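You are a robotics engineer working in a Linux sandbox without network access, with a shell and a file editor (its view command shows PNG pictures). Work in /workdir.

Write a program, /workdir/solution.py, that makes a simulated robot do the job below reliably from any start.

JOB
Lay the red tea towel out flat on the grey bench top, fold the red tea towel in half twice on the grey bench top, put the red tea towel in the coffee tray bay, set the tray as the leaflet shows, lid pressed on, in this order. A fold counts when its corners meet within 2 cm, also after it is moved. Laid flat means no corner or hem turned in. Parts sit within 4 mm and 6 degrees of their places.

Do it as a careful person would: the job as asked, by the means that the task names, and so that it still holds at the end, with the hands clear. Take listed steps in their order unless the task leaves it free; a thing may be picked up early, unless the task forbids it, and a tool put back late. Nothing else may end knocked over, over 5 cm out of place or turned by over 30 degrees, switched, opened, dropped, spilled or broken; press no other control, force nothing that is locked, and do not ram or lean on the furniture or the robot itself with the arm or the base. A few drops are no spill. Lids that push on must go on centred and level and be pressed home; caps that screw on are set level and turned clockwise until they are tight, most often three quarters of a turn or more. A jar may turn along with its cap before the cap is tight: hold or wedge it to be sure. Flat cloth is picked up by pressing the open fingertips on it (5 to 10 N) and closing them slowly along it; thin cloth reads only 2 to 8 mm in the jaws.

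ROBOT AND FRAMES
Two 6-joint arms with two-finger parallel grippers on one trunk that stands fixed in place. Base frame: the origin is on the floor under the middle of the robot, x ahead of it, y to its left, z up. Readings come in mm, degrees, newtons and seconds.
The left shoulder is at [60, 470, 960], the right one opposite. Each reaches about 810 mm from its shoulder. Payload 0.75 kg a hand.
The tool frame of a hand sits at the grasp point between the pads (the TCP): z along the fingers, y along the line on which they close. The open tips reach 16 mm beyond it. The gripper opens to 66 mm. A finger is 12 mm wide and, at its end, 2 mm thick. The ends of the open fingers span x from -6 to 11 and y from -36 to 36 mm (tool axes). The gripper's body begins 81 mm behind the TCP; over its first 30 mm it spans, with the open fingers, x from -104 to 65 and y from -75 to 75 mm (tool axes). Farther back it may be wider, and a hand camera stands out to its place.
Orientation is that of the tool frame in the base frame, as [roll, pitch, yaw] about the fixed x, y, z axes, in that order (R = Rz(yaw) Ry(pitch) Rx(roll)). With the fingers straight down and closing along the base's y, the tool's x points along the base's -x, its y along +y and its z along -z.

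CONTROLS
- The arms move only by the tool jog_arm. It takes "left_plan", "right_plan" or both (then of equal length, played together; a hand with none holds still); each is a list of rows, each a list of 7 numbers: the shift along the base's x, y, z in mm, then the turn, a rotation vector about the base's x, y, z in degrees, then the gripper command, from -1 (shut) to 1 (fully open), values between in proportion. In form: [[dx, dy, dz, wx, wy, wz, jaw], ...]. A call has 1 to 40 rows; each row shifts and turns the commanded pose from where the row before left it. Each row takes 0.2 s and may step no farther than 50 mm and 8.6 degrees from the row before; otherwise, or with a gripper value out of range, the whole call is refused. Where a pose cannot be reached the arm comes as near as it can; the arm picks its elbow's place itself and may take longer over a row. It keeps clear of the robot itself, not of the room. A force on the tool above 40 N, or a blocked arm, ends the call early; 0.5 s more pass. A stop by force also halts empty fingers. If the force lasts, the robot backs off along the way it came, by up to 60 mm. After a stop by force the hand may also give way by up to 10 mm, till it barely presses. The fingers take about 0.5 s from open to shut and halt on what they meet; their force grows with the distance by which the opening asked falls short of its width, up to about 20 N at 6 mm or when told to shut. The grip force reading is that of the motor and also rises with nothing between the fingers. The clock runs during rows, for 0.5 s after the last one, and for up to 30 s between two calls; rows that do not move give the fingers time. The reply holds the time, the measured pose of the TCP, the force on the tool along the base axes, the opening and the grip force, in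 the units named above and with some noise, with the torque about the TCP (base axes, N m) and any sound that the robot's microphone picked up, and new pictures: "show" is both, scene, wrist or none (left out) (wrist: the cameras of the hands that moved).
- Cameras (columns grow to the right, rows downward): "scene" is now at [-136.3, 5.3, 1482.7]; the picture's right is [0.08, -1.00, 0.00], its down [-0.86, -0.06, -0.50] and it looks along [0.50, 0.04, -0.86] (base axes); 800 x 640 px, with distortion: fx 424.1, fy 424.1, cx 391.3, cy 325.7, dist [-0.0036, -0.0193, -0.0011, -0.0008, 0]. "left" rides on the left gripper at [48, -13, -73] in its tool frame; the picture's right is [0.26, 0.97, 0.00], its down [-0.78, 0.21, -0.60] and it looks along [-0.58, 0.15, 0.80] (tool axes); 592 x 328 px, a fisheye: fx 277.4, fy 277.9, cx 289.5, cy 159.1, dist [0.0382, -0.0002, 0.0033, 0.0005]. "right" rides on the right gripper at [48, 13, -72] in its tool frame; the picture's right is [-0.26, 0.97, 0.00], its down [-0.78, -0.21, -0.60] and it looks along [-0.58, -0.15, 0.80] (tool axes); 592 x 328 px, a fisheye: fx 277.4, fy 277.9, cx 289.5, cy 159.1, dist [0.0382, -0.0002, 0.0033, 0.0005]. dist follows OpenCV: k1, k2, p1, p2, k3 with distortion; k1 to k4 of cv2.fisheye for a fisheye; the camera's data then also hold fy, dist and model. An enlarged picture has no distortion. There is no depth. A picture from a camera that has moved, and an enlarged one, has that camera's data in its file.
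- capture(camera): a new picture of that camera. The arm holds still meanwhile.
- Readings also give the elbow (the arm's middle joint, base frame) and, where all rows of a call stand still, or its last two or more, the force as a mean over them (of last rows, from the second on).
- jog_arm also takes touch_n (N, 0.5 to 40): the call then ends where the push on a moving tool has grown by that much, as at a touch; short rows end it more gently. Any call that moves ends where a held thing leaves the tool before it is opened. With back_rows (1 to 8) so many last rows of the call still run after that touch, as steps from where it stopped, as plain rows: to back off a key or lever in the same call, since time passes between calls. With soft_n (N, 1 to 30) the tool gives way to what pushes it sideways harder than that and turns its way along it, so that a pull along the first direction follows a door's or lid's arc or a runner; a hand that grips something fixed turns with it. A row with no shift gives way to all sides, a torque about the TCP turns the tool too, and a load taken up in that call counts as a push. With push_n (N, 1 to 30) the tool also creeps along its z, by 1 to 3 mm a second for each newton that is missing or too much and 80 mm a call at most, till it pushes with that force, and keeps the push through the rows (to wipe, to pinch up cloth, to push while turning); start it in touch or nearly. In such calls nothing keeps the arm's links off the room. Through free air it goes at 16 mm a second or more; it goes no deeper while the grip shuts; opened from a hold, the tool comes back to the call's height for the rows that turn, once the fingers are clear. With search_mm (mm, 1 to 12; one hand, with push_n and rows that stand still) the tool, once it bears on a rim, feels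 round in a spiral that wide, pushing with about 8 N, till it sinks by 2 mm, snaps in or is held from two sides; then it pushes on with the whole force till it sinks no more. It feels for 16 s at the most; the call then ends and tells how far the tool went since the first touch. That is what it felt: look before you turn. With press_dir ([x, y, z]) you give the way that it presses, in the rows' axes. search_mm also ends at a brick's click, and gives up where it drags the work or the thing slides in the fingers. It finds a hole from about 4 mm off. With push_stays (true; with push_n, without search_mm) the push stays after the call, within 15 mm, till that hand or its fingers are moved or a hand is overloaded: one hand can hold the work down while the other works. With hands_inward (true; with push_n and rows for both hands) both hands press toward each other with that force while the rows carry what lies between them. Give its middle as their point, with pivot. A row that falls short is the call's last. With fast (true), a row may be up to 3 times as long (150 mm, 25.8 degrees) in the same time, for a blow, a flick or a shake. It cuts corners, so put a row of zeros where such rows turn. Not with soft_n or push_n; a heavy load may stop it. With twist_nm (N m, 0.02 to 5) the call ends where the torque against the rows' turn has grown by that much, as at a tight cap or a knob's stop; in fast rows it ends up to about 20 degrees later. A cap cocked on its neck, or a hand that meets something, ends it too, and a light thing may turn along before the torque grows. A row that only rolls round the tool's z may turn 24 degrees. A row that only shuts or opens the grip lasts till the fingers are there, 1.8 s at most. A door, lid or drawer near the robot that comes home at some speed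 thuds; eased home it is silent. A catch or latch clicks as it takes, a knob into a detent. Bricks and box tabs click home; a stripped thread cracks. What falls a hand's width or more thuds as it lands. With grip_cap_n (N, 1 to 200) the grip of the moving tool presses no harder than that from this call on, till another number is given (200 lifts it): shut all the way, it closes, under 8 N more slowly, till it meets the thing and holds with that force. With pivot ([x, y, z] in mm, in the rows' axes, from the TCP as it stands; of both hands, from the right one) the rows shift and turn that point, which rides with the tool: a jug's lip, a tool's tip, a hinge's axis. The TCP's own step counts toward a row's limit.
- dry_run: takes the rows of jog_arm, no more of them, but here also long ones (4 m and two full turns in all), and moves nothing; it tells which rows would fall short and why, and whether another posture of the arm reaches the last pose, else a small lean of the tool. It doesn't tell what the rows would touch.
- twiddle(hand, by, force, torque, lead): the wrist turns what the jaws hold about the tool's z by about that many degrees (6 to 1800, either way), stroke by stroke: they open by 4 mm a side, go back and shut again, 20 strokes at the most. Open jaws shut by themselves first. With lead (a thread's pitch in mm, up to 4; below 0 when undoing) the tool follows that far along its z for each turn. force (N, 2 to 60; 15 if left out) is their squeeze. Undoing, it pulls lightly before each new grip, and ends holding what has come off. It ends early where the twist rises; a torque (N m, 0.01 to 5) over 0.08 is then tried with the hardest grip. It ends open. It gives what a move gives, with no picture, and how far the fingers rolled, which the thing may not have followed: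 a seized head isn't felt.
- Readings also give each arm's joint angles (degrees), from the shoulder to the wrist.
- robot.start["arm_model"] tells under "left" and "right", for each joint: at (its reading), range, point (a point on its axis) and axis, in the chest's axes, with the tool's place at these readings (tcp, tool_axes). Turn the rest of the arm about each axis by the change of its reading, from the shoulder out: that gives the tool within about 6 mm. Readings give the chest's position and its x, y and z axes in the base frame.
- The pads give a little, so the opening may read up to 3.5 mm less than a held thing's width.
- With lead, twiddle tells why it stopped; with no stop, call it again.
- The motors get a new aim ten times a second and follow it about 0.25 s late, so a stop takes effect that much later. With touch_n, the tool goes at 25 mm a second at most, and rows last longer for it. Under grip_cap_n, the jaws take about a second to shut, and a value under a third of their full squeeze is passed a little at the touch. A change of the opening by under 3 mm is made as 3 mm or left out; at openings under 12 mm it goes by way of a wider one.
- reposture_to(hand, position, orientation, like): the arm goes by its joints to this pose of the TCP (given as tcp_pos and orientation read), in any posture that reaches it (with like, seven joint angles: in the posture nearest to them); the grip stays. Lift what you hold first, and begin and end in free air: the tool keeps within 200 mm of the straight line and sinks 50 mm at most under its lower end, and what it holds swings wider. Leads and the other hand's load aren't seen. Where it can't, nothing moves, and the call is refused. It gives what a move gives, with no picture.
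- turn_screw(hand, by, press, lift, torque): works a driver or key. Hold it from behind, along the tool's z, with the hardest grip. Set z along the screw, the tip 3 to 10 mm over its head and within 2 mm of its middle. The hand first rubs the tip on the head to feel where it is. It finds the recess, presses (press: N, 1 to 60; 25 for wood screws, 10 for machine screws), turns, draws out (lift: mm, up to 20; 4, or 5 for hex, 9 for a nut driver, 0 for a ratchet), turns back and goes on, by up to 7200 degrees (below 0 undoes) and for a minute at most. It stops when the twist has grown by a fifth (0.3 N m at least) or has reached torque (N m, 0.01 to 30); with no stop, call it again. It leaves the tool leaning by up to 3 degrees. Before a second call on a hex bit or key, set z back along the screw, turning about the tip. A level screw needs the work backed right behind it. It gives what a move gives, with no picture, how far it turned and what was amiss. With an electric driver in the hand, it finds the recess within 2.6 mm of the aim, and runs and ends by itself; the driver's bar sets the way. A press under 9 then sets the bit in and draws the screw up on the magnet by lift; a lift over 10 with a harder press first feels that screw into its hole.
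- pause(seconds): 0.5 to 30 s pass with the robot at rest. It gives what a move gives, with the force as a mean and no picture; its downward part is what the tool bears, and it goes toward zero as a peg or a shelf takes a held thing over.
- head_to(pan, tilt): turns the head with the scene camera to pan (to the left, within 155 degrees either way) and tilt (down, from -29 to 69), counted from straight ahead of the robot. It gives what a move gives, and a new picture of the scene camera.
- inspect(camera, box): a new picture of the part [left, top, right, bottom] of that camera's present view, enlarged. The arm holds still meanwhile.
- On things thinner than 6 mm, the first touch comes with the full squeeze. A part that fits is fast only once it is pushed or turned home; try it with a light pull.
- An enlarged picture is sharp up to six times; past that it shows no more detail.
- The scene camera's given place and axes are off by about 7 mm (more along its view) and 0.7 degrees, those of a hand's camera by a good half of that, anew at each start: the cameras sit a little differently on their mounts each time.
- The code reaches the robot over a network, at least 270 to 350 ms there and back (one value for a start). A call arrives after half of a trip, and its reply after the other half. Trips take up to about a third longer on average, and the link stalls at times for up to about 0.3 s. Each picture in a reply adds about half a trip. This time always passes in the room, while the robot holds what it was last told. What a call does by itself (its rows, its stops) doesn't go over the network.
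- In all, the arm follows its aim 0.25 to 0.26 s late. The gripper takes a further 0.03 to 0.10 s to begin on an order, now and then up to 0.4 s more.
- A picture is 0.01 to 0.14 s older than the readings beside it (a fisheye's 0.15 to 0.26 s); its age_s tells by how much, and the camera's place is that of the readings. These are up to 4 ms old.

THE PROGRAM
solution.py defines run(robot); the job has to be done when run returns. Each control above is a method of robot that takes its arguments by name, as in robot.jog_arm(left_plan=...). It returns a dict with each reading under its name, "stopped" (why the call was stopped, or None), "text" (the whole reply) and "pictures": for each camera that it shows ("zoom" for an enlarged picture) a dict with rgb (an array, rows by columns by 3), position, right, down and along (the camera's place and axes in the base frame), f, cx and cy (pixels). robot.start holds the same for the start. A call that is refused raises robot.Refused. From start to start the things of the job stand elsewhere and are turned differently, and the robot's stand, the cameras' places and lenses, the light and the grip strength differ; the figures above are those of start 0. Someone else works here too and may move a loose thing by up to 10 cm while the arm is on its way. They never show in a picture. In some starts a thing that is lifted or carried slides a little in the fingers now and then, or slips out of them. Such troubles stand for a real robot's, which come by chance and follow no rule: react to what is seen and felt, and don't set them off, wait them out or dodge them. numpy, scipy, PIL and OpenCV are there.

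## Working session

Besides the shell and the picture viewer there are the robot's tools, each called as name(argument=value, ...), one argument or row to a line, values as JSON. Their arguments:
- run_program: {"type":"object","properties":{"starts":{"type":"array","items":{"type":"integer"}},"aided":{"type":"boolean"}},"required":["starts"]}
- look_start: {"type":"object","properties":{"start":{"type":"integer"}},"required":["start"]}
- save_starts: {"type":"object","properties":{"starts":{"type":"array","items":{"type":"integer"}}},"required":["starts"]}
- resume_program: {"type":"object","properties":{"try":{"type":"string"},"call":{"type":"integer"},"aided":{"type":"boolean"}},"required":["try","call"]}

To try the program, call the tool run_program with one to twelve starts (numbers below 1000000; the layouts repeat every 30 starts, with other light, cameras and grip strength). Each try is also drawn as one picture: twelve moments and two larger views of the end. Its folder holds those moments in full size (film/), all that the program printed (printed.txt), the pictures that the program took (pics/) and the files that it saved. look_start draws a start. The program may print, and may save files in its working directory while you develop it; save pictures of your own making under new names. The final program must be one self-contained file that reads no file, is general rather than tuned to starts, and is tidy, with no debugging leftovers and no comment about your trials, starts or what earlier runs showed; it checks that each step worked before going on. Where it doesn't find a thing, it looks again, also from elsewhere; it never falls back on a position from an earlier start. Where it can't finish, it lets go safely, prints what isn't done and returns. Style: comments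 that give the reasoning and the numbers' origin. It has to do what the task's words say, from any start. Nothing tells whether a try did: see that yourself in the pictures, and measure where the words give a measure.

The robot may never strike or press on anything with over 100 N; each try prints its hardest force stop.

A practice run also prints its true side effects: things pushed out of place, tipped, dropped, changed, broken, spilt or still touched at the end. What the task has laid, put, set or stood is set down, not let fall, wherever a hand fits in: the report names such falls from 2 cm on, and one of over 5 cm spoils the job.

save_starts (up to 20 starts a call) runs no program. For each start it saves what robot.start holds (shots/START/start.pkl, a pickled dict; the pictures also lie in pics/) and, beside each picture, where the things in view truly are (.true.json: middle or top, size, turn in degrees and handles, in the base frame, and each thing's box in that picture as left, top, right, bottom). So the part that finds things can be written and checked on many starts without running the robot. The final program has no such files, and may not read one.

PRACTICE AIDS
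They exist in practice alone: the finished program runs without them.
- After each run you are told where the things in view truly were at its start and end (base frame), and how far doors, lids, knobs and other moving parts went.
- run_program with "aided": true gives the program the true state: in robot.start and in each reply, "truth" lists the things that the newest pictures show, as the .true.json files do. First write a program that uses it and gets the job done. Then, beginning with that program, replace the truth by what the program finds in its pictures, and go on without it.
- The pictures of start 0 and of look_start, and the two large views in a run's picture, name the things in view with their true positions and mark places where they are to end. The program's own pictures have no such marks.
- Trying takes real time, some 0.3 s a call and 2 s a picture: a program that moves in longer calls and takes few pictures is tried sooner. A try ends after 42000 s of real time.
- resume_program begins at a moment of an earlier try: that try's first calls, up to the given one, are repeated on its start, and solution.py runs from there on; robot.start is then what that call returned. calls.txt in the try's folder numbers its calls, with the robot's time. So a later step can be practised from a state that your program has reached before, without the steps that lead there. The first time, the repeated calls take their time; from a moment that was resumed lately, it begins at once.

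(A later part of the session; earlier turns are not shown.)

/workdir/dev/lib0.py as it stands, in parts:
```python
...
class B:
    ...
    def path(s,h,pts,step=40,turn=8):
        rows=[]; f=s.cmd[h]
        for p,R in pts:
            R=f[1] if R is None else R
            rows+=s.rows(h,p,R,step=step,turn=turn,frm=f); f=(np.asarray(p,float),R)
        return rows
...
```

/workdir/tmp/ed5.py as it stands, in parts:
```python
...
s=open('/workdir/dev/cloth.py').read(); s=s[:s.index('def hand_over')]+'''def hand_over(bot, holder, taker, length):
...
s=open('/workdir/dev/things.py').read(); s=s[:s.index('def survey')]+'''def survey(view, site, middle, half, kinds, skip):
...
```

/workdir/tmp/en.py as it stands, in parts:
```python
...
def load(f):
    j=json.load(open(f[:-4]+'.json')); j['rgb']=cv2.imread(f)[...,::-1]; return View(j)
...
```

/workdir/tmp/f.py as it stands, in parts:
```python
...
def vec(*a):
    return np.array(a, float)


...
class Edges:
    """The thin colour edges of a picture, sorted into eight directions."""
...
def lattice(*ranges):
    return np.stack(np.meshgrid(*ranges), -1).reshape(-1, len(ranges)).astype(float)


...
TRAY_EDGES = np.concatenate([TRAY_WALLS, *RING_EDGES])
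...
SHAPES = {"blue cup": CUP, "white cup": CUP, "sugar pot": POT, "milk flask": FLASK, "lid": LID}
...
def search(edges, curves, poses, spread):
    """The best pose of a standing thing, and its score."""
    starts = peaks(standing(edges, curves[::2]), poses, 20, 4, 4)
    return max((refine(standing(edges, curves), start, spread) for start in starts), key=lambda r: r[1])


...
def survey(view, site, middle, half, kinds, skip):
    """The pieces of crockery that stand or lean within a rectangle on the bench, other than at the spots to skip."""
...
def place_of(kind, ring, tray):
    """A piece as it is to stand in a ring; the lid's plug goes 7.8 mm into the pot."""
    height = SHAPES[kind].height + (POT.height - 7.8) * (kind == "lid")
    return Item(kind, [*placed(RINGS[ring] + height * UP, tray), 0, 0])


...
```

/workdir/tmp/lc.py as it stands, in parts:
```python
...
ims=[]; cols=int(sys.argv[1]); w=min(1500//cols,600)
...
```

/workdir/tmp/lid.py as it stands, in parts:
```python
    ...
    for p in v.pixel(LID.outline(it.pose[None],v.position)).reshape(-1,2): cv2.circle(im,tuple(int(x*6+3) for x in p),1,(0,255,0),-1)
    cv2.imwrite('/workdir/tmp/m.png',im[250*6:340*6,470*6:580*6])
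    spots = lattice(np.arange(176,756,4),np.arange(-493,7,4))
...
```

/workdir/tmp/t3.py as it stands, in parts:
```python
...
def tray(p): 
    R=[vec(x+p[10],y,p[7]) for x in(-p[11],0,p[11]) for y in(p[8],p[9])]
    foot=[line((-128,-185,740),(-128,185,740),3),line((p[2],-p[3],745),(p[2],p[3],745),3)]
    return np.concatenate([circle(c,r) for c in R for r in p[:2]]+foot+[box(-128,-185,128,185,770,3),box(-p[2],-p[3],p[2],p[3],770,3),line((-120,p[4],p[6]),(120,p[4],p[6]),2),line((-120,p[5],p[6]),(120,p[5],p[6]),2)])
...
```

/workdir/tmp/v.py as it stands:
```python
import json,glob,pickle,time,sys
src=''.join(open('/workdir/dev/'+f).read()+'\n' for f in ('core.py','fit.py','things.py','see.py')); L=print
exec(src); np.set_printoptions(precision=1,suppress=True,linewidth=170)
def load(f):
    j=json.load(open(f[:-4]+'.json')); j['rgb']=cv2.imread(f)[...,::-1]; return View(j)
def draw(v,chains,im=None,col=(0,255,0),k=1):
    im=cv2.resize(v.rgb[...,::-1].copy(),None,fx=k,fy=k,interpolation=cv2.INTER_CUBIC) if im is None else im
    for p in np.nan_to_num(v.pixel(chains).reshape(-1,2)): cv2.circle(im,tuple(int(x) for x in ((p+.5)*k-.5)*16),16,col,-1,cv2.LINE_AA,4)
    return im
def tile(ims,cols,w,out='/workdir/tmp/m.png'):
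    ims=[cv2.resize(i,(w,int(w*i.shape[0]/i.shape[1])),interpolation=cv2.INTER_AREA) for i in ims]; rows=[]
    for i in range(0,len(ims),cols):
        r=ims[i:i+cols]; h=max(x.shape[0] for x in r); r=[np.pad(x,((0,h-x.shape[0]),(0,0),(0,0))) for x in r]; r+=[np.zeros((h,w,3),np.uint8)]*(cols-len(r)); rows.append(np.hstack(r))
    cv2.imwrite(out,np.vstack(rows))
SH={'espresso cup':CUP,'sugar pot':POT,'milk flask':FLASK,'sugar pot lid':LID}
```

```bash
cd /workdir; cat dev/things.py dev/fit.py
```

```text
# ---------------------------------------------------------------------------
# Finding the tray, the leaflet and the crockery
# ---------------------------------------------------------------------------

BENCH = 740.0
PLATFORM = 200, 835     # the front edge and the top of what the robot stands on
# The tray in its own axes (x across it, y toward the bay), measured in enlarged pictures.
TRAY_FLOOR, TRAY_RIM, RING_TOP = 745.5, 770.0, 756.0
RINGS = vec(*[(x, y, TRAY_FLOOR) for x in (77.4, 0, -77.4) for y in (-56, -134)])
BAY, BAY_HALF = vec(0, 84, TRAY_FLOOR), vec(123, 96)
TRAY_WALLS = np.concatenate([box(-128, -185, 128, 185, TRAY_RIM, 3), box(-123, -180, 123, 180, TRAY_RIM, 3),
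                             *[line((-120, y, 766), (120, y, 766), 2) for y in (-12, -18)]])
TRAY_FOOT = np.concatenate([box(-123, -180, 123, 180, TRAY_FLOOR, 3),
                            *[line((-120, y, TRAY_FLOOR), (120, y, TRAY_FLOOR), 2) for y in (-12, -18)]])
RING_EDGES = np.array([np.concatenate([circle(at_height(ring, RING_TOP), r) for r in (25.3, 30.6)]) for ring in RINGS])
TRAY_EDGES = np.concatenate([TRAY_WALLS, *RING_EDGES])
# The leaflet is 420 by 300 mm and leans back by 29 degrees. Its plan of the tray is drawn at 0.245 of life size.
LEAFLET_SLOPE = axis_of(vec(28.8, 0))
SHAPES = {"blue cup": CUP, "white cup": CUP, "sugar pot": POT, "milk flask": FLASK, "lid": LID}
FOR_RINGS = ["sugar pot", "milk flask", "blue cup", "blue cup", "white cup", "white cup"]


def standing(edges, curves):
    return lambda poses, blur: edges.support(placed(curves, poses), blur)


def search(edges, curves, poses, spread):
    """The best pose of a standing thing, and its score."""
    starts = peaks(standing(edges, curves[::2]), poses, 20, 4, 4)
    return max((refine(standing(edges, curves), start, spread) for start in starts), key=lambda r: r[1])


def on_leaflet(points):
    return BENCH * UP + points[..., :1] * LEAFLET_SLOPE + points[..., 1:2] * vec(0, 1, 0)


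def on_plan(points):
    return on_leaflet(vec(66, -151.5, 0) + 0.245 * points)


LEAFLET_EDGES = np.concatenate([on_leaflet(box(0, -209, 301, 209, 0, 4)), on_leaflet(box(7, -200, 271, 200, 0, 2)),
                                on_plan(box(-128, -185, 128, 185, 0, 2))])


def colours(view, points):
    """The picture's colours at some points, as fractions of the grey of bench and paper."""
    image = cv2.GaussianBlur(view.rgb.astype(np.float32), (0, 0), 2) + 1
    pixels = image[::4, ::4].reshape(-1, 3)
    paleness = pixels.min(1)
    grey = np.median(pixels[paleness > np.percentile(paleness, 75)], 0)
    u, v = np.moveaxis(np.clip(view.pixel(points), 0, vec(*image.shape[1::-1]) - 1).astype(int), -1, 0)
    return image[v, u] / grey


def looks_like(kind, view, tops):
    """Whether the colour just inside a vessel's mouth, or on the lid's knob, suits a kind of thing."""
    across = unit(np.cross(UP, np.reshape(tops, (-1, 3)).mean(0) - view.position))
    aside = {CUP: 18, POT: 18, FLASK: 9, LID: 4}[SHAPES[kind]] * across
    seen = colours(view, np.stack([tops + aside, tops - aside]))
    r, g, b = np.moveaxis(seen.min(0) if kind == "milk flask" else seen.mean(0), -1, 0)
    plain = (b < 1.5 * r) & (r < 1.35 * b)
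    return {"blue cup": b >= 1.5 * r, "white cup": plain & (g > 0.42), "sugar pot": plain & (g <= 0.42),
            "milk flask": (b < 0.5 * g) & (r < 1.45 * g), "lid": (r > 1.25 * b) & (b > 0.45 * g)}[kind]


def read_leaflet(view, leaflet):
    """What the plan shows in each ring, or None. Taking the best match for all six at once allows for one being hidden."""
    plan = np.concatenate([on_plan(box(-128, -185, 128, 185, 0, 2)), *[on_plan(circle(ring, 23)) for ring in RINGS]])
    pose = refine(standing(Edges(view), plan), leaflet, [3, 3, 0.3])[0]
    seen = np.log(colours(view, placed(on_plan(RINGS), pose)))
    printed = {"sugar pot": (0.57, 0.43, 0.29), "milk flask": (0.59, 0.48, 0.24),
               "blue cup": (0.22, 0.27, 0.42), "white cup": (0.72, 0.7, 0.65)}
    cost = np.array([[min(np.linalg.norm(c - np.log(printed[kind])), 0.8) for c in seen] for kind in FOR_RINGS])
    kinds, rings = linear_sum_assignment(cost)
    L('   plan cost',cost[kinds,rings]*10) #D
    return [FOR_RINGS[k] for k in np.argsort(rings)] if (cost[kinds, rings] > 0.45).sum() <= 1 else None


class Item:
    """A piece of crockery: the middle of its top and the direction of its axis."""

    def __init__(self, kind, pose, score=0.0):
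        self.kind, self.shape, self.pose, self.score = kind, SHAPES[kind], np.asarray(pose, float), score
        self.top, self.axis = self.pose[:3], axis_of(self.pose[3:])
        self.foot = self.top - self.shape.height * self.axis
        self.tilt = float(np.linalg.norm(self.pose[3:]))

    def fitted(self, edges, spread, tries=2):
        return Item(self.kind, *max((refine(self.shape.score(edges), self.pose, spread) for _ in range(tries)),
                                    key=lambda r: r[1]))

    def moved(self, top, axis):
        return Item(self.kind, [*top, *tilt_of(axis)], self.score)


def survey(view, site, middle, half, kinds, skip):
    """The pieces of crockery that stand or lean within a rectangle on the bench, other than at the spots to skip."""
    edges = Edges(view)
    spots = lattice(*[np.arange(m - h, m + h, 4) for m, h in zip(middle, half)], [TRAY_FLOOR])
    behind, beside, _ = local(spots, site.leaflet).T
    spots = spots[(spots[:, 0] > site.edge) & ((behind < -10) | (abs(beside) > 230))]   # its pictures would pass for crockery
    for spot in skip:
        spots = spots[np.hypot(*(spots - spot)[:, :2].T) > 20]

    def handicap(kind, poses):
        """An empty ring scores up to 0.45 as a lid, and the lid itself 0.37 or more."""
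        return 0.18 * (kind == "lid") * (abs(local(poses[..., :3], site.tray)[..., :2]) < (140, 195)).all(-1)
    tilts = [vec(0, 0)] + [18 * toward(a)[:2] for a in range(0, 360, 45)]
    found = []
    for kind in kinds:
        tops, score = spots + SHAPES[kind].height * UP, SHAPES[kind].score(edges)
        tops = tops[looks_like(kind, view, tops)]
        if len(tops):
            poses = np.vstack([np.column_stack([tops, np.tile(tilt, (len(tops), 1))]) for tilt in tilts])
            for pose in peaks(lambda poses, blur: score(poses, blur) - handicap(kind, poses), poses, 12, 8, 2):
                found.append(Item(kind, pose).fitted(edges, [3, 3, 3, 6, 6], 1))
                found[-1].score -= handicap(kind, found[-1].pose)
    items = []
    for item in sorted(apart(found, skip, 20), key=lambda item: -item.score):
        taken = [other for other in items if other.kind == item.kind]
        if (item.score > 0.28 and item.tilt < 38 and len(taken) < max(1, FOR_RINGS.count(item.kind))
                and apart([item], [other.top for other in items], 25) and looks_like(item.kind, view, item.top)):
            items.append(item)
    return items


def apart(items, spots, by):
    return [item for item in items if all(dist(item.top, spot) > by for spot in spots)]
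# ---------------------------------------------------------------------------
# Fitting outlines of known shapes to pictures
# ---------------------------------------------------------------------------

RANDOM = np.random.default_rng(0)


class Edges:
    """The thin colour edges of a picture, sorted into eight directions."""

    def __init__(self, view):
        self.view = view
        image = cv2.GaussianBlur(np.log(view.rgb.astype(np.float32) + 25), (0, 0), 1.1)
        gx, gy = (cv2.Sobel(image, cv2.CV_32F, dx, 1 - dx) / 8 for dx in (1, 0))
        even, odd = (gx * gx - gy * gy).sum(2), 2 * (gx * gy).sum(2)
        strength, normal = (even * even + odd * odd) ** 0.25, np.arctan2(odd, even) / 2
        v, u = np.indices(strength.shape, np.float32)
        beside = [cv2.remap(strength, u + s * np.cos(normal), v + s * np.sin(normal), cv2.INTER_LINEAR) for s in (1, -1)]
        grain = 2 * np.percentile(strength, 40) + 0.002
        weight = (strength >= np.maximum(*beside)) * np.clip((strength - grain) / (strength + 0.015), 0, 1)
        self.layers = [weight * np.clip(1.7 - abs((normal * 8 / np.pi - k) % 8 - 4), 0, 1) for k in range(8)]
        self.blurred = {}

    def support(self, chains, blur, hidden=False):
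        """For each set of curves, how well its points lie on edges that run their way, 0 to 1."""
        if blur not in self.blurred:
            self.blurred[blur] = np.vstack([np.minimum(cv2.GaussianBlur(layer.astype(np.float32), (0, 0), blur) * 2.5 * blur, 1)
                                            for layer in self.layers])
        rows, columns = self.view.rgb.shape[:2]
        uv = self.view.pixel(chains).astype(np.float32)
        way = np.gradient(uv, axis=-2)
        layer = np.round(np.arctan2(way[..., 1], way[..., 0]) * 8 / np.pi) % 8
        inside = (uv > 2).all(-1) & (uv < (columns - 3, rows - 3)).all(-1) & np.logical_not(hidden)
        u, v = (a.reshape(len(a), -1) for a in (uv[..., 0], uv[..., 1] + rows * layer))
        found = cv2.remap(self.blurred[blur], u, v, cv2.INTER_LINEAR)
        return np.where(inside.reshape(found.shape), found, 0.15).mean(1)


def refine(score, guess, spread, blur=4):
    """The parameters that score best near a guess, and their score.

    Each round draws new ones along the steps that paid in the last, on ever less blurred edges."""
    guess, spread = np.asarray(guess, float), np.asarray(spread, float)
    mean, scatter = np.zeros(len(guess)), np.eye(len(guess))
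    rounds = [b for b in (8, 4, 2, 2, 1, 1) if b <= blur for _ in range(len(guess))]
    for i, blur in enumerate(rounds):
        draws = RANDOM.multivariate_normal(mean, scatter, 120 if i else 1000)
        merit = score(guess + draws * spread, blur) - 0.003 * (draws * draws).sum(1)
        steps = draws[np.argsort(-merit)[:15]] - mean
        mean, scatter = mean + steps.mean(0), 0.8 * steps.T @ steps / len(steps) + 0.25 * scatter
    found = guess + mean * spread
    return found, float(score(found[None], 1)[0])


def axis_of(tilt):
    """The direction that leans from the upright by the given degrees toward x and y."""
    angle = np.radians(np.linalg.norm(tilt, axis=-1, keepdims=True)) + 1e-9
    return np.concatenate([np.radians(tilt) * np.sin(angle) / angle, np.cos(angle)], -1)


def tilt_of(axis):
    return unit(axis[:2]) * np.degrees(np.arccos(np.clip(axis[2], -1, 1)))


class Shape:
    """A turned thing, described by (radius, depth below its top) in mm.

    From the side, `circles` show whole, `skirts` by their near half and `sides`, stretches of the profile,
    where the line of sight grazes them. From close above, the circles and the `deep` ones are all that shows."""

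    def __init__(self, height, circles, skirts, sides, deep=()):
        self.height, self.circles, self.skirts, self.sides, self.deep = height, circles, skirts, sides, list(deep)
        self.radius = max(r for r, _ in circles + self.deep)

    def outline(self, poses, eye):
        """Its curves as seen from `eye`, for poses (top x, y, z, tilt toward x, y)."""
        top, axis = poses[:, :3], axis_of(poses[:, 3:])
        above = ((eye - top) * axis).sum(1, keepdims=True)
        facing = eye - top - above * axis
        aside = np.linalg.norm(facing, axis=1, keepdims=True) + 1e-6
        facing = facing / aside
        t = np.linspace(0.05, 0.95, 10)
        if eye[2] < 1200:
            curves = [(r, depth, 2 * np.pi * (t + k) / 3) for r, depth in self.circles + self.deep for k in range(3)]
        else:
            curves = [(r, depth, np.pi * (t + k)) for r, depth in self.circles for k in range(2)]
            curves += [(r, depth, (2 * t - 1) * np.arccos(np.minimum(r / aside, 0.9))) for r, depth in self.skirts]
            for (r0, d0), (r1, d1) in self.sides:
                r, depth = r0 + t * (r1 - r0), d0 + t * (d1 - d0)
                grazing = np.arccos(np.clip((r - (r1 - r0) / (d1 - d0) * (above + depth)) / aside, -1, 1))
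                curves += [(r, depth, grazing), (r, depth, -grazing)]
        points = np.stack([np.stack(np.broadcast_arrays(r * np.cos(a), r * np.sin(a), 0 * aside - depth), -1)
                           for r, depth, a in curves], 1)
        return top[:, None, None] + points @ np.stack([facing, np.cross(axis, facing), axis], 1)[:, None]

    def score(self, edges):
        eye, (outer, _), (inner, _) = edges.view.position, *self.circles

        def merit(poses, blur):
            """Deeper curves get no credit where they pass behind the rim, whose strong edges would draw them."""
            curves, top, axis = self.outline(poses, eye), poses[:, None, None, :3], axis_of(poses[:, None, None, 3:])
            depth, above = ((top - curves) * axis).sum(-1), ((eye - top) * axis).sum(-1)
            crossing = np.linalg.norm(eye + (curves - eye) * (above / (above + depth))[..., None] - top, axis=-1)
            return edges.support(curves, blur, (depth > 5) & (inner - 1.2 < crossing) & (crossing < outer + 1.2))
        return merit


# Profiles measured in enlarged pictures.
CUP = Shape(58, [(26.9, 0.5), (23.9, 0.4)], [(23.7, 57.5)], [((26.9, 1), (23.6, 55))], [(20.7, 54)])
POT = Shape(62, [(25.3, 0.4), (22.5, 0.4)], [(23.9, 61)], [((25.3, 1), (24.3, 59))], [(21.3, 58)])
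FLASK = Shape(75, [(18.6, 0.5), (15.7, 0.3)], [(23.1, 73.8)], [((16.6, 16), (24.3, 39)), ((24.3, 39), (23.6, 72))],
              [(20.5, 71), (24.3, 39)])
LID = Shape(29, [(8.8, 0.3), (26, 16)], [(26.3, 21.2), (9.1, 15), (23.3, 27.8)], [((9.1, 2), (9.1, 15))])


def line(a, b, pieces=1):
    """A straight edge as curves of ten points each."""
    return np.linspace(a, b, 10 * pieces + 2)[1:-1].reshape(pieces, 10, -1)


def box(x0, y0, x1, y1, z, pieces=2):
    corners = vec((x0, y0, z), (x1, y0, z), (x1, y1, z), (x0, y1, z))
    return np.concatenate([line(a, b, pieces) for a, b in zip(corners, np.roll(corners, 1, 0))])


def circle(centre, radius):
    a = np.radians(np.arange(0, 360, 18)).reshape(2, 10)
    return centre + radius * np.stack([np.cos(a), np.sin(a), 0 * a], -1)


def placed(points, poses):
    """Points of a thing that stands on the bench, for poses (x, y, heading)."""
    poses = np.asarray(poses, float)
    x, y, a = (poses[..., k].reshape(poses.shape[:-1] + (1,) * (np.ndim(points) - 1)) for k in range(3))
    c, s, (px, py, pz) = np.cos(np.radians(a)), np.sin(np.radians(a)), np.moveaxis(np.asarray(points, float), -1, 0)
    return np.stack([x + c * px - s * py, y + s * px + c * py, pz + 0 * x], -1)


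def local(points, pose):
    """Points in the axes of a thing that stands at (x, y, heading)."""
    return (points - flat(pose)) @ about_z(pose[2])


def peaks(score, poses, apart, count, blur):
    """The best of many poses, no two of them nearer than `apart`."""
    merit = np.concatenate([score(part, blur) for part in np.array_split(poses, len(poses) // 3000 + 1)])
    found = []
    while len(found) < count and merit.max() > 0:
        found.append(poses[np.argmax(merit)])
        merit[np.hypot(*(poses - found[-1])[:, :2].T) < apart] = 0
    return found


def lattice(*ranges):
    return np.stack(np.meshgrid(*ranges), -1).reshape(-1, len(ranges)).astype(float)
```

```bash
cd /workdir; ls runs/172_start64/pics | grep png | sort -n | tail -14 | tr '\n' ' '; echo; ls runs/172_start68/pics | grep png | sort -n | tail -14 | tr '\n' ' '; cat tmp/lc.py; 
cat > tmp/pp.py <<'E'
# pp.py cols S:a-b[:kind] | S:n,n ...  (run 172 default or RUNsS)
import sys,glob,cv2,numpy as np
cols=int(sys.argv[1]); ims=[]
for a in sys.argv[2:]:
    s,r,*k=a.split(':'); run,s=s.split('s') if 's' in s else ('172',s)
    F=sorted(glob.glob('/workdir/runs/%s_start%s/pics/*.png'%(run,s)),key=lambda f:int(f.split('/')[-1].split('_')[0]))
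    for f in F:
        n=int(f.split('/')[-1].split('_')[0])
        ok=any((int(p.split('-')[0])<=n<=int(p.split('-')[-1])) for p in r.split(','))
        if ok and (not k or any(x in f.split('/')[-1] for x in k[0].split(','))):
            im=cv2.imread(f); w=1500//cols; im=cv2.resize(im,(w,int(w*im.shape[0]/im.shape[1])),interpolation=cv2.INTER_AREA)
            cv2.putText(im,'%s:%d'%(s,n),(3,14),0,.5,(0,255,255),1); ims.append(im)
rows=[]
for i in range(0,len(ims),cols):
    r=ims[i:i+cols]; h=max(x.shape[0] for x in r); o=np.zeros((h,1500//cols*cols,3),np.uint8)
    for j,x in enumerate(r): o[:x.shape[0],j*x.shape[1]:(j+1)*x.shape[1]]=x
    rows.append(o)
cv2.imwrite('/workdir/tmp/m.png',np.vstack(rows)); print(len(ims))
E
```

```text
1186_right.png 1187_zoom.png 1210_zoom.png 1211_zoom.png 1212_zoom.png 1213_zoom.png 1215_right.png 1216_right.png 1218_right.png 1224_right.png 1227_right.png 1228_zoom.png 1240_zoom.png 1241_zoom.png 
2015_right.png 2016_zoom.png 2035_zoom.png 2036_zoom.png 2037_zoom.png 2038_zoom.png 2040_right.png 2041_right.png 2043_right.png 2049_right.png 2052_right.png 2053_zoom.png 2072_zoom.png 2073_zoom.png # lc.py cols RUNsS:call,call ... the picture taken by that call number (or the last one before it)
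exec(open('/workdir/tmp/v.py').read())
import re
ims=[]; cols=int(sys.argv[1]); w=min(1500//cols,600)
for a in sys.argv[2:]:
    d,ps=a.split(':'); D=glob.glob('/workdir/runs/'+(d.replace('s','_start') if 's' in d else d+'_*'))[0]
    F=sorted(glob.glob(D+'/pics/*.png'),key=lambda f:int(f.split('/')[-1].split('_')[0])); F=[f for f in F if not f.split('/')[-1].startswith('000')]
    C=[int(l.split()[0].strip(':.')) for l in open(D+'/calls.txt') if re.search('capture|inspect|head_to',l)]
    C=C[-len(F):]
    for p in ps.split(','):
        k=max(i for i,c in enumerate(C) if c<=int(p)); f=F[k]; im=cv2.imread(f)
        if im.shape[1]==592: im=im[:,90:500]
        im=cv2.resize(im,(w,int(w*.8)),interpolation=cv2.INTER_AREA)
        im=(255*(im/255.)**.8).astype(np.uint8); cv2.putText(im,'%s c%d %s'%(d,C[k],f.split('/')[-1][:-4]),(3,14),0,.45,(0,255,255),1); ims.append(im)
tile(ims,cols,w)
```

```bash
cd /workdir; python3 tmp/pp.py 5 64:1120-1241:zoom; 
```

```text
17
```

View /workdir/tmp/m.png

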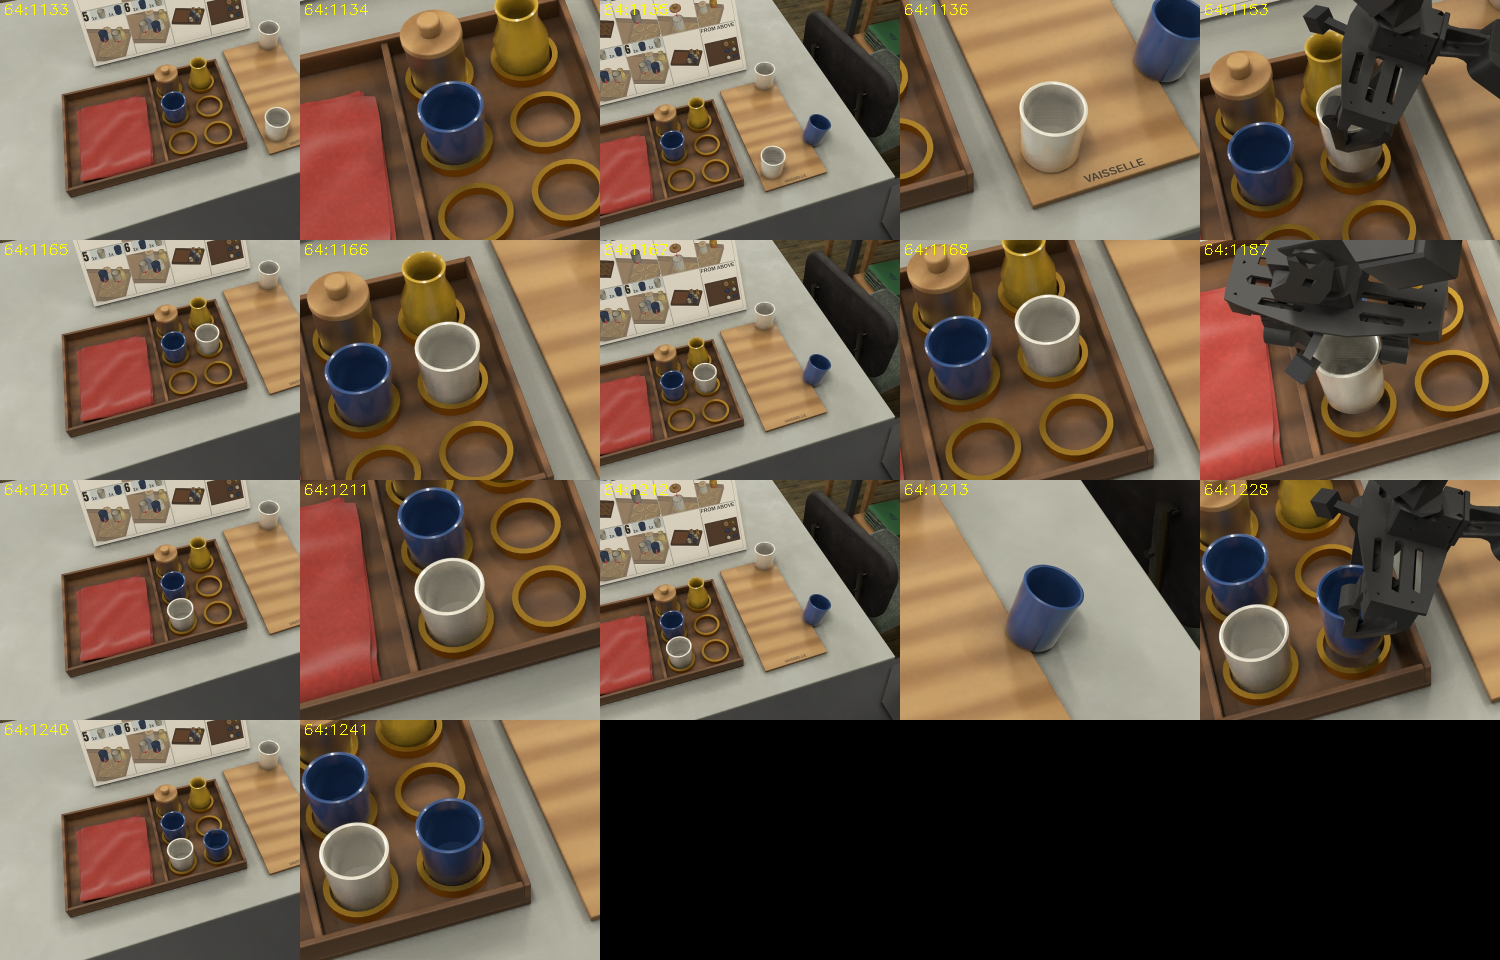

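```bash
cd /workdir; cat tmp/v.py; cat > tmp/sv.py <<'E'
import sys; sys.path.insert(0,'/workdir/tmp')
from en import *
np.set_printoptions(precision=1,suppress=True)
class S: pass
def P(s,n): return load(glob.glob('/workdir/runs/172_start%d/pics/%03d_*.png'%(s,n))[0])
if __name__=='__main__':
  s=S(); s.tray=vec(443,5,-1); s.leaflet=vec(700,-97,1); s.edge=275
  v=P(64,1167); e=Edges(P(64,1165)); s.tray=search(e,TRAY_EDGES,s.tray+lattice(range(-21,22,7),range(-21,22,7),[-3,0,3]),[4,4,1.5])[0]; print(s.tray)
  done=[place_of(k,r,s.tray) for k,r in (('sugar pot',0),('lid',0),('milk flask',1),('blue cup',2),('white cup',3))]
  print([d.top for d in done])
  for i in survey(v,s,s.tray[:2]+(20,-250),(290,250),SHAPES,[d.top for d in done]): print(i.kind,i.pose,i.score)
E
python3 tmp/sv.py; ls runs/172_start63/pics | grep png | sort -n | tail -150 | tr '\n' ' '
```

```text
import json,glob,pickle,time,sys
src=''.join(open('/workdir/dev/'+f).read()+'\n' for f in ('core.py','fit.py','things.py','see.py')); L=print
exec(src); np.set_printoptions(precision=1,suppress=True,linewidth=170)
def load(f):
    j=json.load(open(f[:-4]+'.json')); j['rgb']=cv2.imread(f)[...,::-1]; return View(j)
def draw(v,chains,im=None,col=(0,255,0),k=1):
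    im=cv2.resize(v.rgb[...,::-1].copy(),None,fx=k,fy=k,interpolation=cv2.INTER_CUBIC) if im is None else im
    for p in np.nan_to_num(v.pixel(chains).reshape(-1,2)): cv2.circle(im,tuple(int(x) for x in ((p+.5)*k-.5)*16),16,col,-1,cv2.LINE_AA,4)
    return im
def tile(ims,cols,w,out='/workdir/tmp/m.png'):
    ims=[cv2.resize(i,(w,int(w*i.shape[0]/i.shape[1])),interpolation=cv2.INTER_AREA) for i in ims]; rows=[]
    for i in range(0,len(ims),cols):
        r=ims[i:i+cols]; h=max(x.shape[0] for x in r); r=[np.pad(x,((0,h-x.shape[0]),(0,0),(0,0))) for x in r]; r+=[np.zeros((h,w,3),np.uint8)]*(cols-len(r)); rows.append(np.hstack(r))
    cv2.imwrite(out,np.vstack(rows))
SH={'espresso cup':CUP,'sugar pot':POT,'milk flask':FLASK,'sugar pot lid':LID}
[447.1   4.6  -0.1]
[array([524.4, -51.5, 807.5]), array([524.4, -51.5, 828.7]), array([ 524.3, -129.5,  820.5]), array([447. , -51.4, 803.5]), array([ 446.9, -129.4,  803.5])]
white cup [ 601.4 -329.7  808.9   -0.7   -1. ] 0.5420065522193909
blue cup [ 390.  -387.4  807.1    1.   -12.4] 0.5360662341117859
milk flask [ 466.9 -125.6  821.5   18.4    2.4] 0.3820594251155853
sugar pot [413.6 -53.6 805.  -27.4  -4.4] 0.36813172698020935
white cup [ 414.6 -121.4  804.6  -17.5    7.8] 0.35915303230285645
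2648_zoom.png 2649_zoom.png 2650_scene.png 2651_zoom.png 2652_scene.png 2661_scene.png 2662_zoom.png 2664_left.png 2666_left.png 2667_left.png 2672_left.png 2684_scene.png 2685_zoom.png 2686_scene.png 2687_zoom.png 2688_zoom.png 2690_left.png 2692_left.png 2693_zoom.png 2703_zoom.png 2713_zoom.png 2715_scene.png 2716_zoom.png 2717_zoom.png 2718_scene.png 2719_zoom.png 2720_zoom.png 2721_zoom.png 2723_right.png 2724_right.png 2726_right.png 2733_right.png 2737_right.png 2738_zoom.png 2753_zoom.png 2754_zoom.png 2755_zoom.png 2756_zoom.png 2758_right.png 2759_right.png 2761_right.png 2768_right.png 2772_right.png 2773_zoom.png 2803_zoom.png 2804_zoom.png 2805_zoom.png 2806_zoom.png 2808_right.png 2809_right.png 2811_zoom.png 2812_zoom.png 2813_zoom.png 2814_zoom.png 2816_right.png 2817_right.png 2819_right.png 2826_right.png 2829_right.png 2830_zoom.png 2845_right.png 2846_zoom.png 2865_zoom.png 2866_zoom.png 2867_zoom.png 2868_zoom.png 2870_right.png 2871_right.png 2873_right.png 2880_right.png 2883_right.png 2884_zoom.png 2898_zoom.png 2899_zoom.png 2900_zoom.png 2901_zoom.png 2903_right.png 2904_right.png 2906_right.png 2912_right.png 2915_right.png 2916_zoom.png 2929_zoom.png 2930_zoom.png 2931_zoom.png 2932_zoom.png 2935_right.png 2936_right.png 2938_right.png 2945_right.png 2948_right.png 2949_zoom.png 2967_zoom.png 2968_zoom.png 2969_zoom.png 2970_zoom.png 2972_right.png 2973_right.png 2975_zoom.png 2976_zoom.png 2977_zoom.png 2978_zoom.png 2980_right.png 2981_right.png 2983_right.png 2990_right.png 2994_right.png 2995_zoom.png 3001_zoom.png 3002_zoom.png 3003_zoom.png 3004_zoom.png 3006_right.png 3007_right.png 3009_zoom.png 3010_zoom.png 3011_zoom.png 3014_right.png 3016_right.png 3018_right.png 3020_right.png 3022_right.png 3024_right.png 3027_right.png 3028_right.png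 3031_right.png 3034_zoom.png 3035_zoom.png 3036_zoom.png 3038_right.png 3040_right.png 3042_right.png 3044_right.png 3046_right.png 3048_right.png 3051_right.png 3052_right.png 3055_zoom.png 3056_zoom.png 3057_zoom.png 3059_right.png 3061_right.png 3063_right.png 3065_right.png 3067_right.png 3069_right.png 3071_right.png 3072_right.png 3074_zoom.png 3075_zoom.png 
```

```bash
cd /workdir; python3 tmp/pp.py 5 63:2931-3009,3027-3031,3051-3052,3074
```

```text
37
```

View /workdir/tmp/m.png

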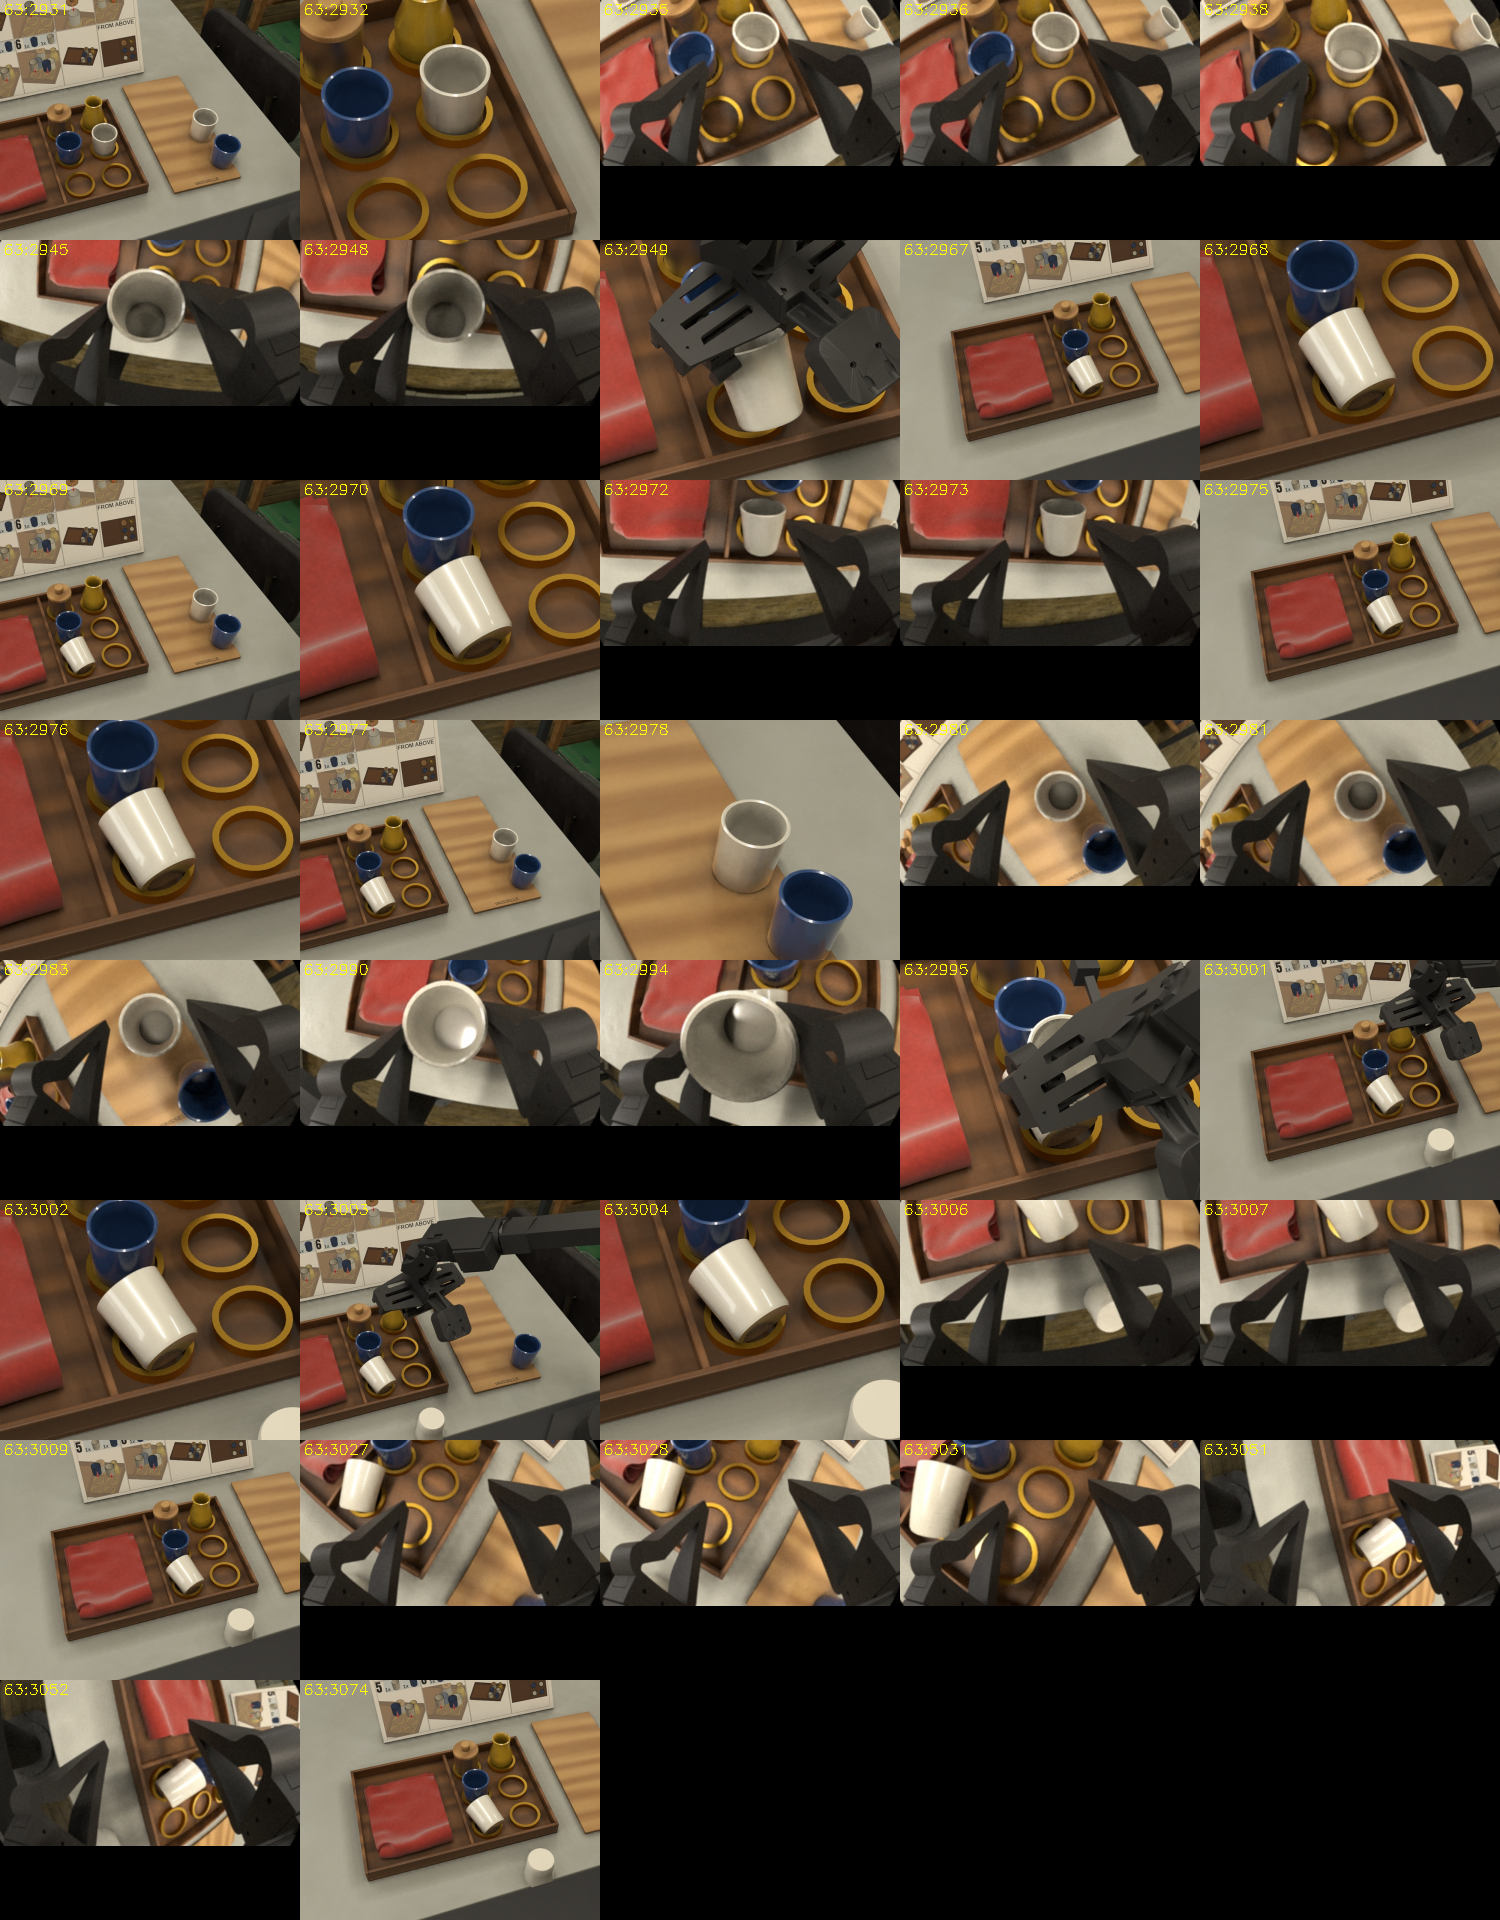

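```bash
cd /workdir; tail -62 runs/172_start65/calls.txt | tr '\n' ';'; ls runs/172_start65/pics | grep png | sort -n | tail -18 | tr '\n' ' '; python3 tmp/pp.py 4 65:1030-1200:zoom; ls runs/172_start65/film
```

```text
995 1984.1 s head_to;996 1984.6 s inspect;997 1987.5 s head_to;998 1988.1 s inspect;999 1988.6 s inspect;1000 1996.1 s jog_arm;1001 1996.5 s capture;1002 1997.7 s jog_arm;1003 1998.0 s capture;1004 1998.5 s inspect;1005 2001.8 s jog_arm;1006 2008.3 s jog_arm;1007 2009.3 s jog_arm;1008 2010.8 s jog_arm;1009 2012.5 s jog_arm;1010 2017.0 s jog_arm;1011 2018.5 s jog_arm;1012 2020.2 s jog_arm;1013 2022.1 s jog_arm;1014 2022.5 s inspect;1015 2029.2 s jog_arm;1016 2030.3 s jog_arm;1017 2031.4 s jog_arm;1018 2032.4 s jog_arm;1019 2033.8 s jog_arm;1020 2035.1 s jog_arm;1021 2036.6 s jog_arm;1022 2041.7 s jog_arm;1023 2042.0 s inspect;1024 2048.8 s jog_arm;1025 2049.9 s jog_arm;1026 2051.1 s jog_arm;1027 2052.2 s jog_arm;1028 2053.6 s jog_arm;1029 2054.9 s jog_arm;1030 2056.3 s jog_arm;1031 2057.6 s jog_arm;1032 2058.0 s inspect;1033 2060.7 s jog_arm;1034 2061.8 s jog_arm;1035 2062.8 s jog_arm;1036 2063.8 s jog_arm;1037 2065.5 s jog_arm;1038 2066.8 s jog_arm;1039 2067.8 s jog_arm;1040 2069.0 s jog_arm;1041 2069.3 s inspect;1042 2072.2 s jog_arm;1043 2073.2 s jog_arm;1044 2074.3 s jog_arm;1045 2075.4 s jog_arm;1046 2076.8 s jog_arm;1047 2078.1 s jog_arm;1048 2079.2 s jog_arm;1049 2080.5 s jog_arm;1050 2080.8 s inspect;1051 2084.4 s jog_arm;1052 2085.9 s jog_arm;1053 2087.3 s jog_arm;1054 2088.5 s jog_arm;1055 2090.0 s jog_arm;1056 2094.9 s jog_arm;1027_zoom.png 1029_left.png 1031_left.png 1032_left.png 1037_left.png 1049_scene.png 1050_zoom.png 1051_scene.png 1052_zoom.png 1053_zoom.png 1055_left.png 1057_left.png 1058_zoom.png 1068_zoom.png 1077_zoom.png 1086_zoom.png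 1095_zoom.png 1104_zoom.png 9
00_0s.png
01_107s.png
02_202s.png
03_455s.png
04_741s.png
05_876s.png
06_1177s.png
07_1433s.png
08_1683s.png
09_1881s.png
10_1923s.png
11_2095s.png
```

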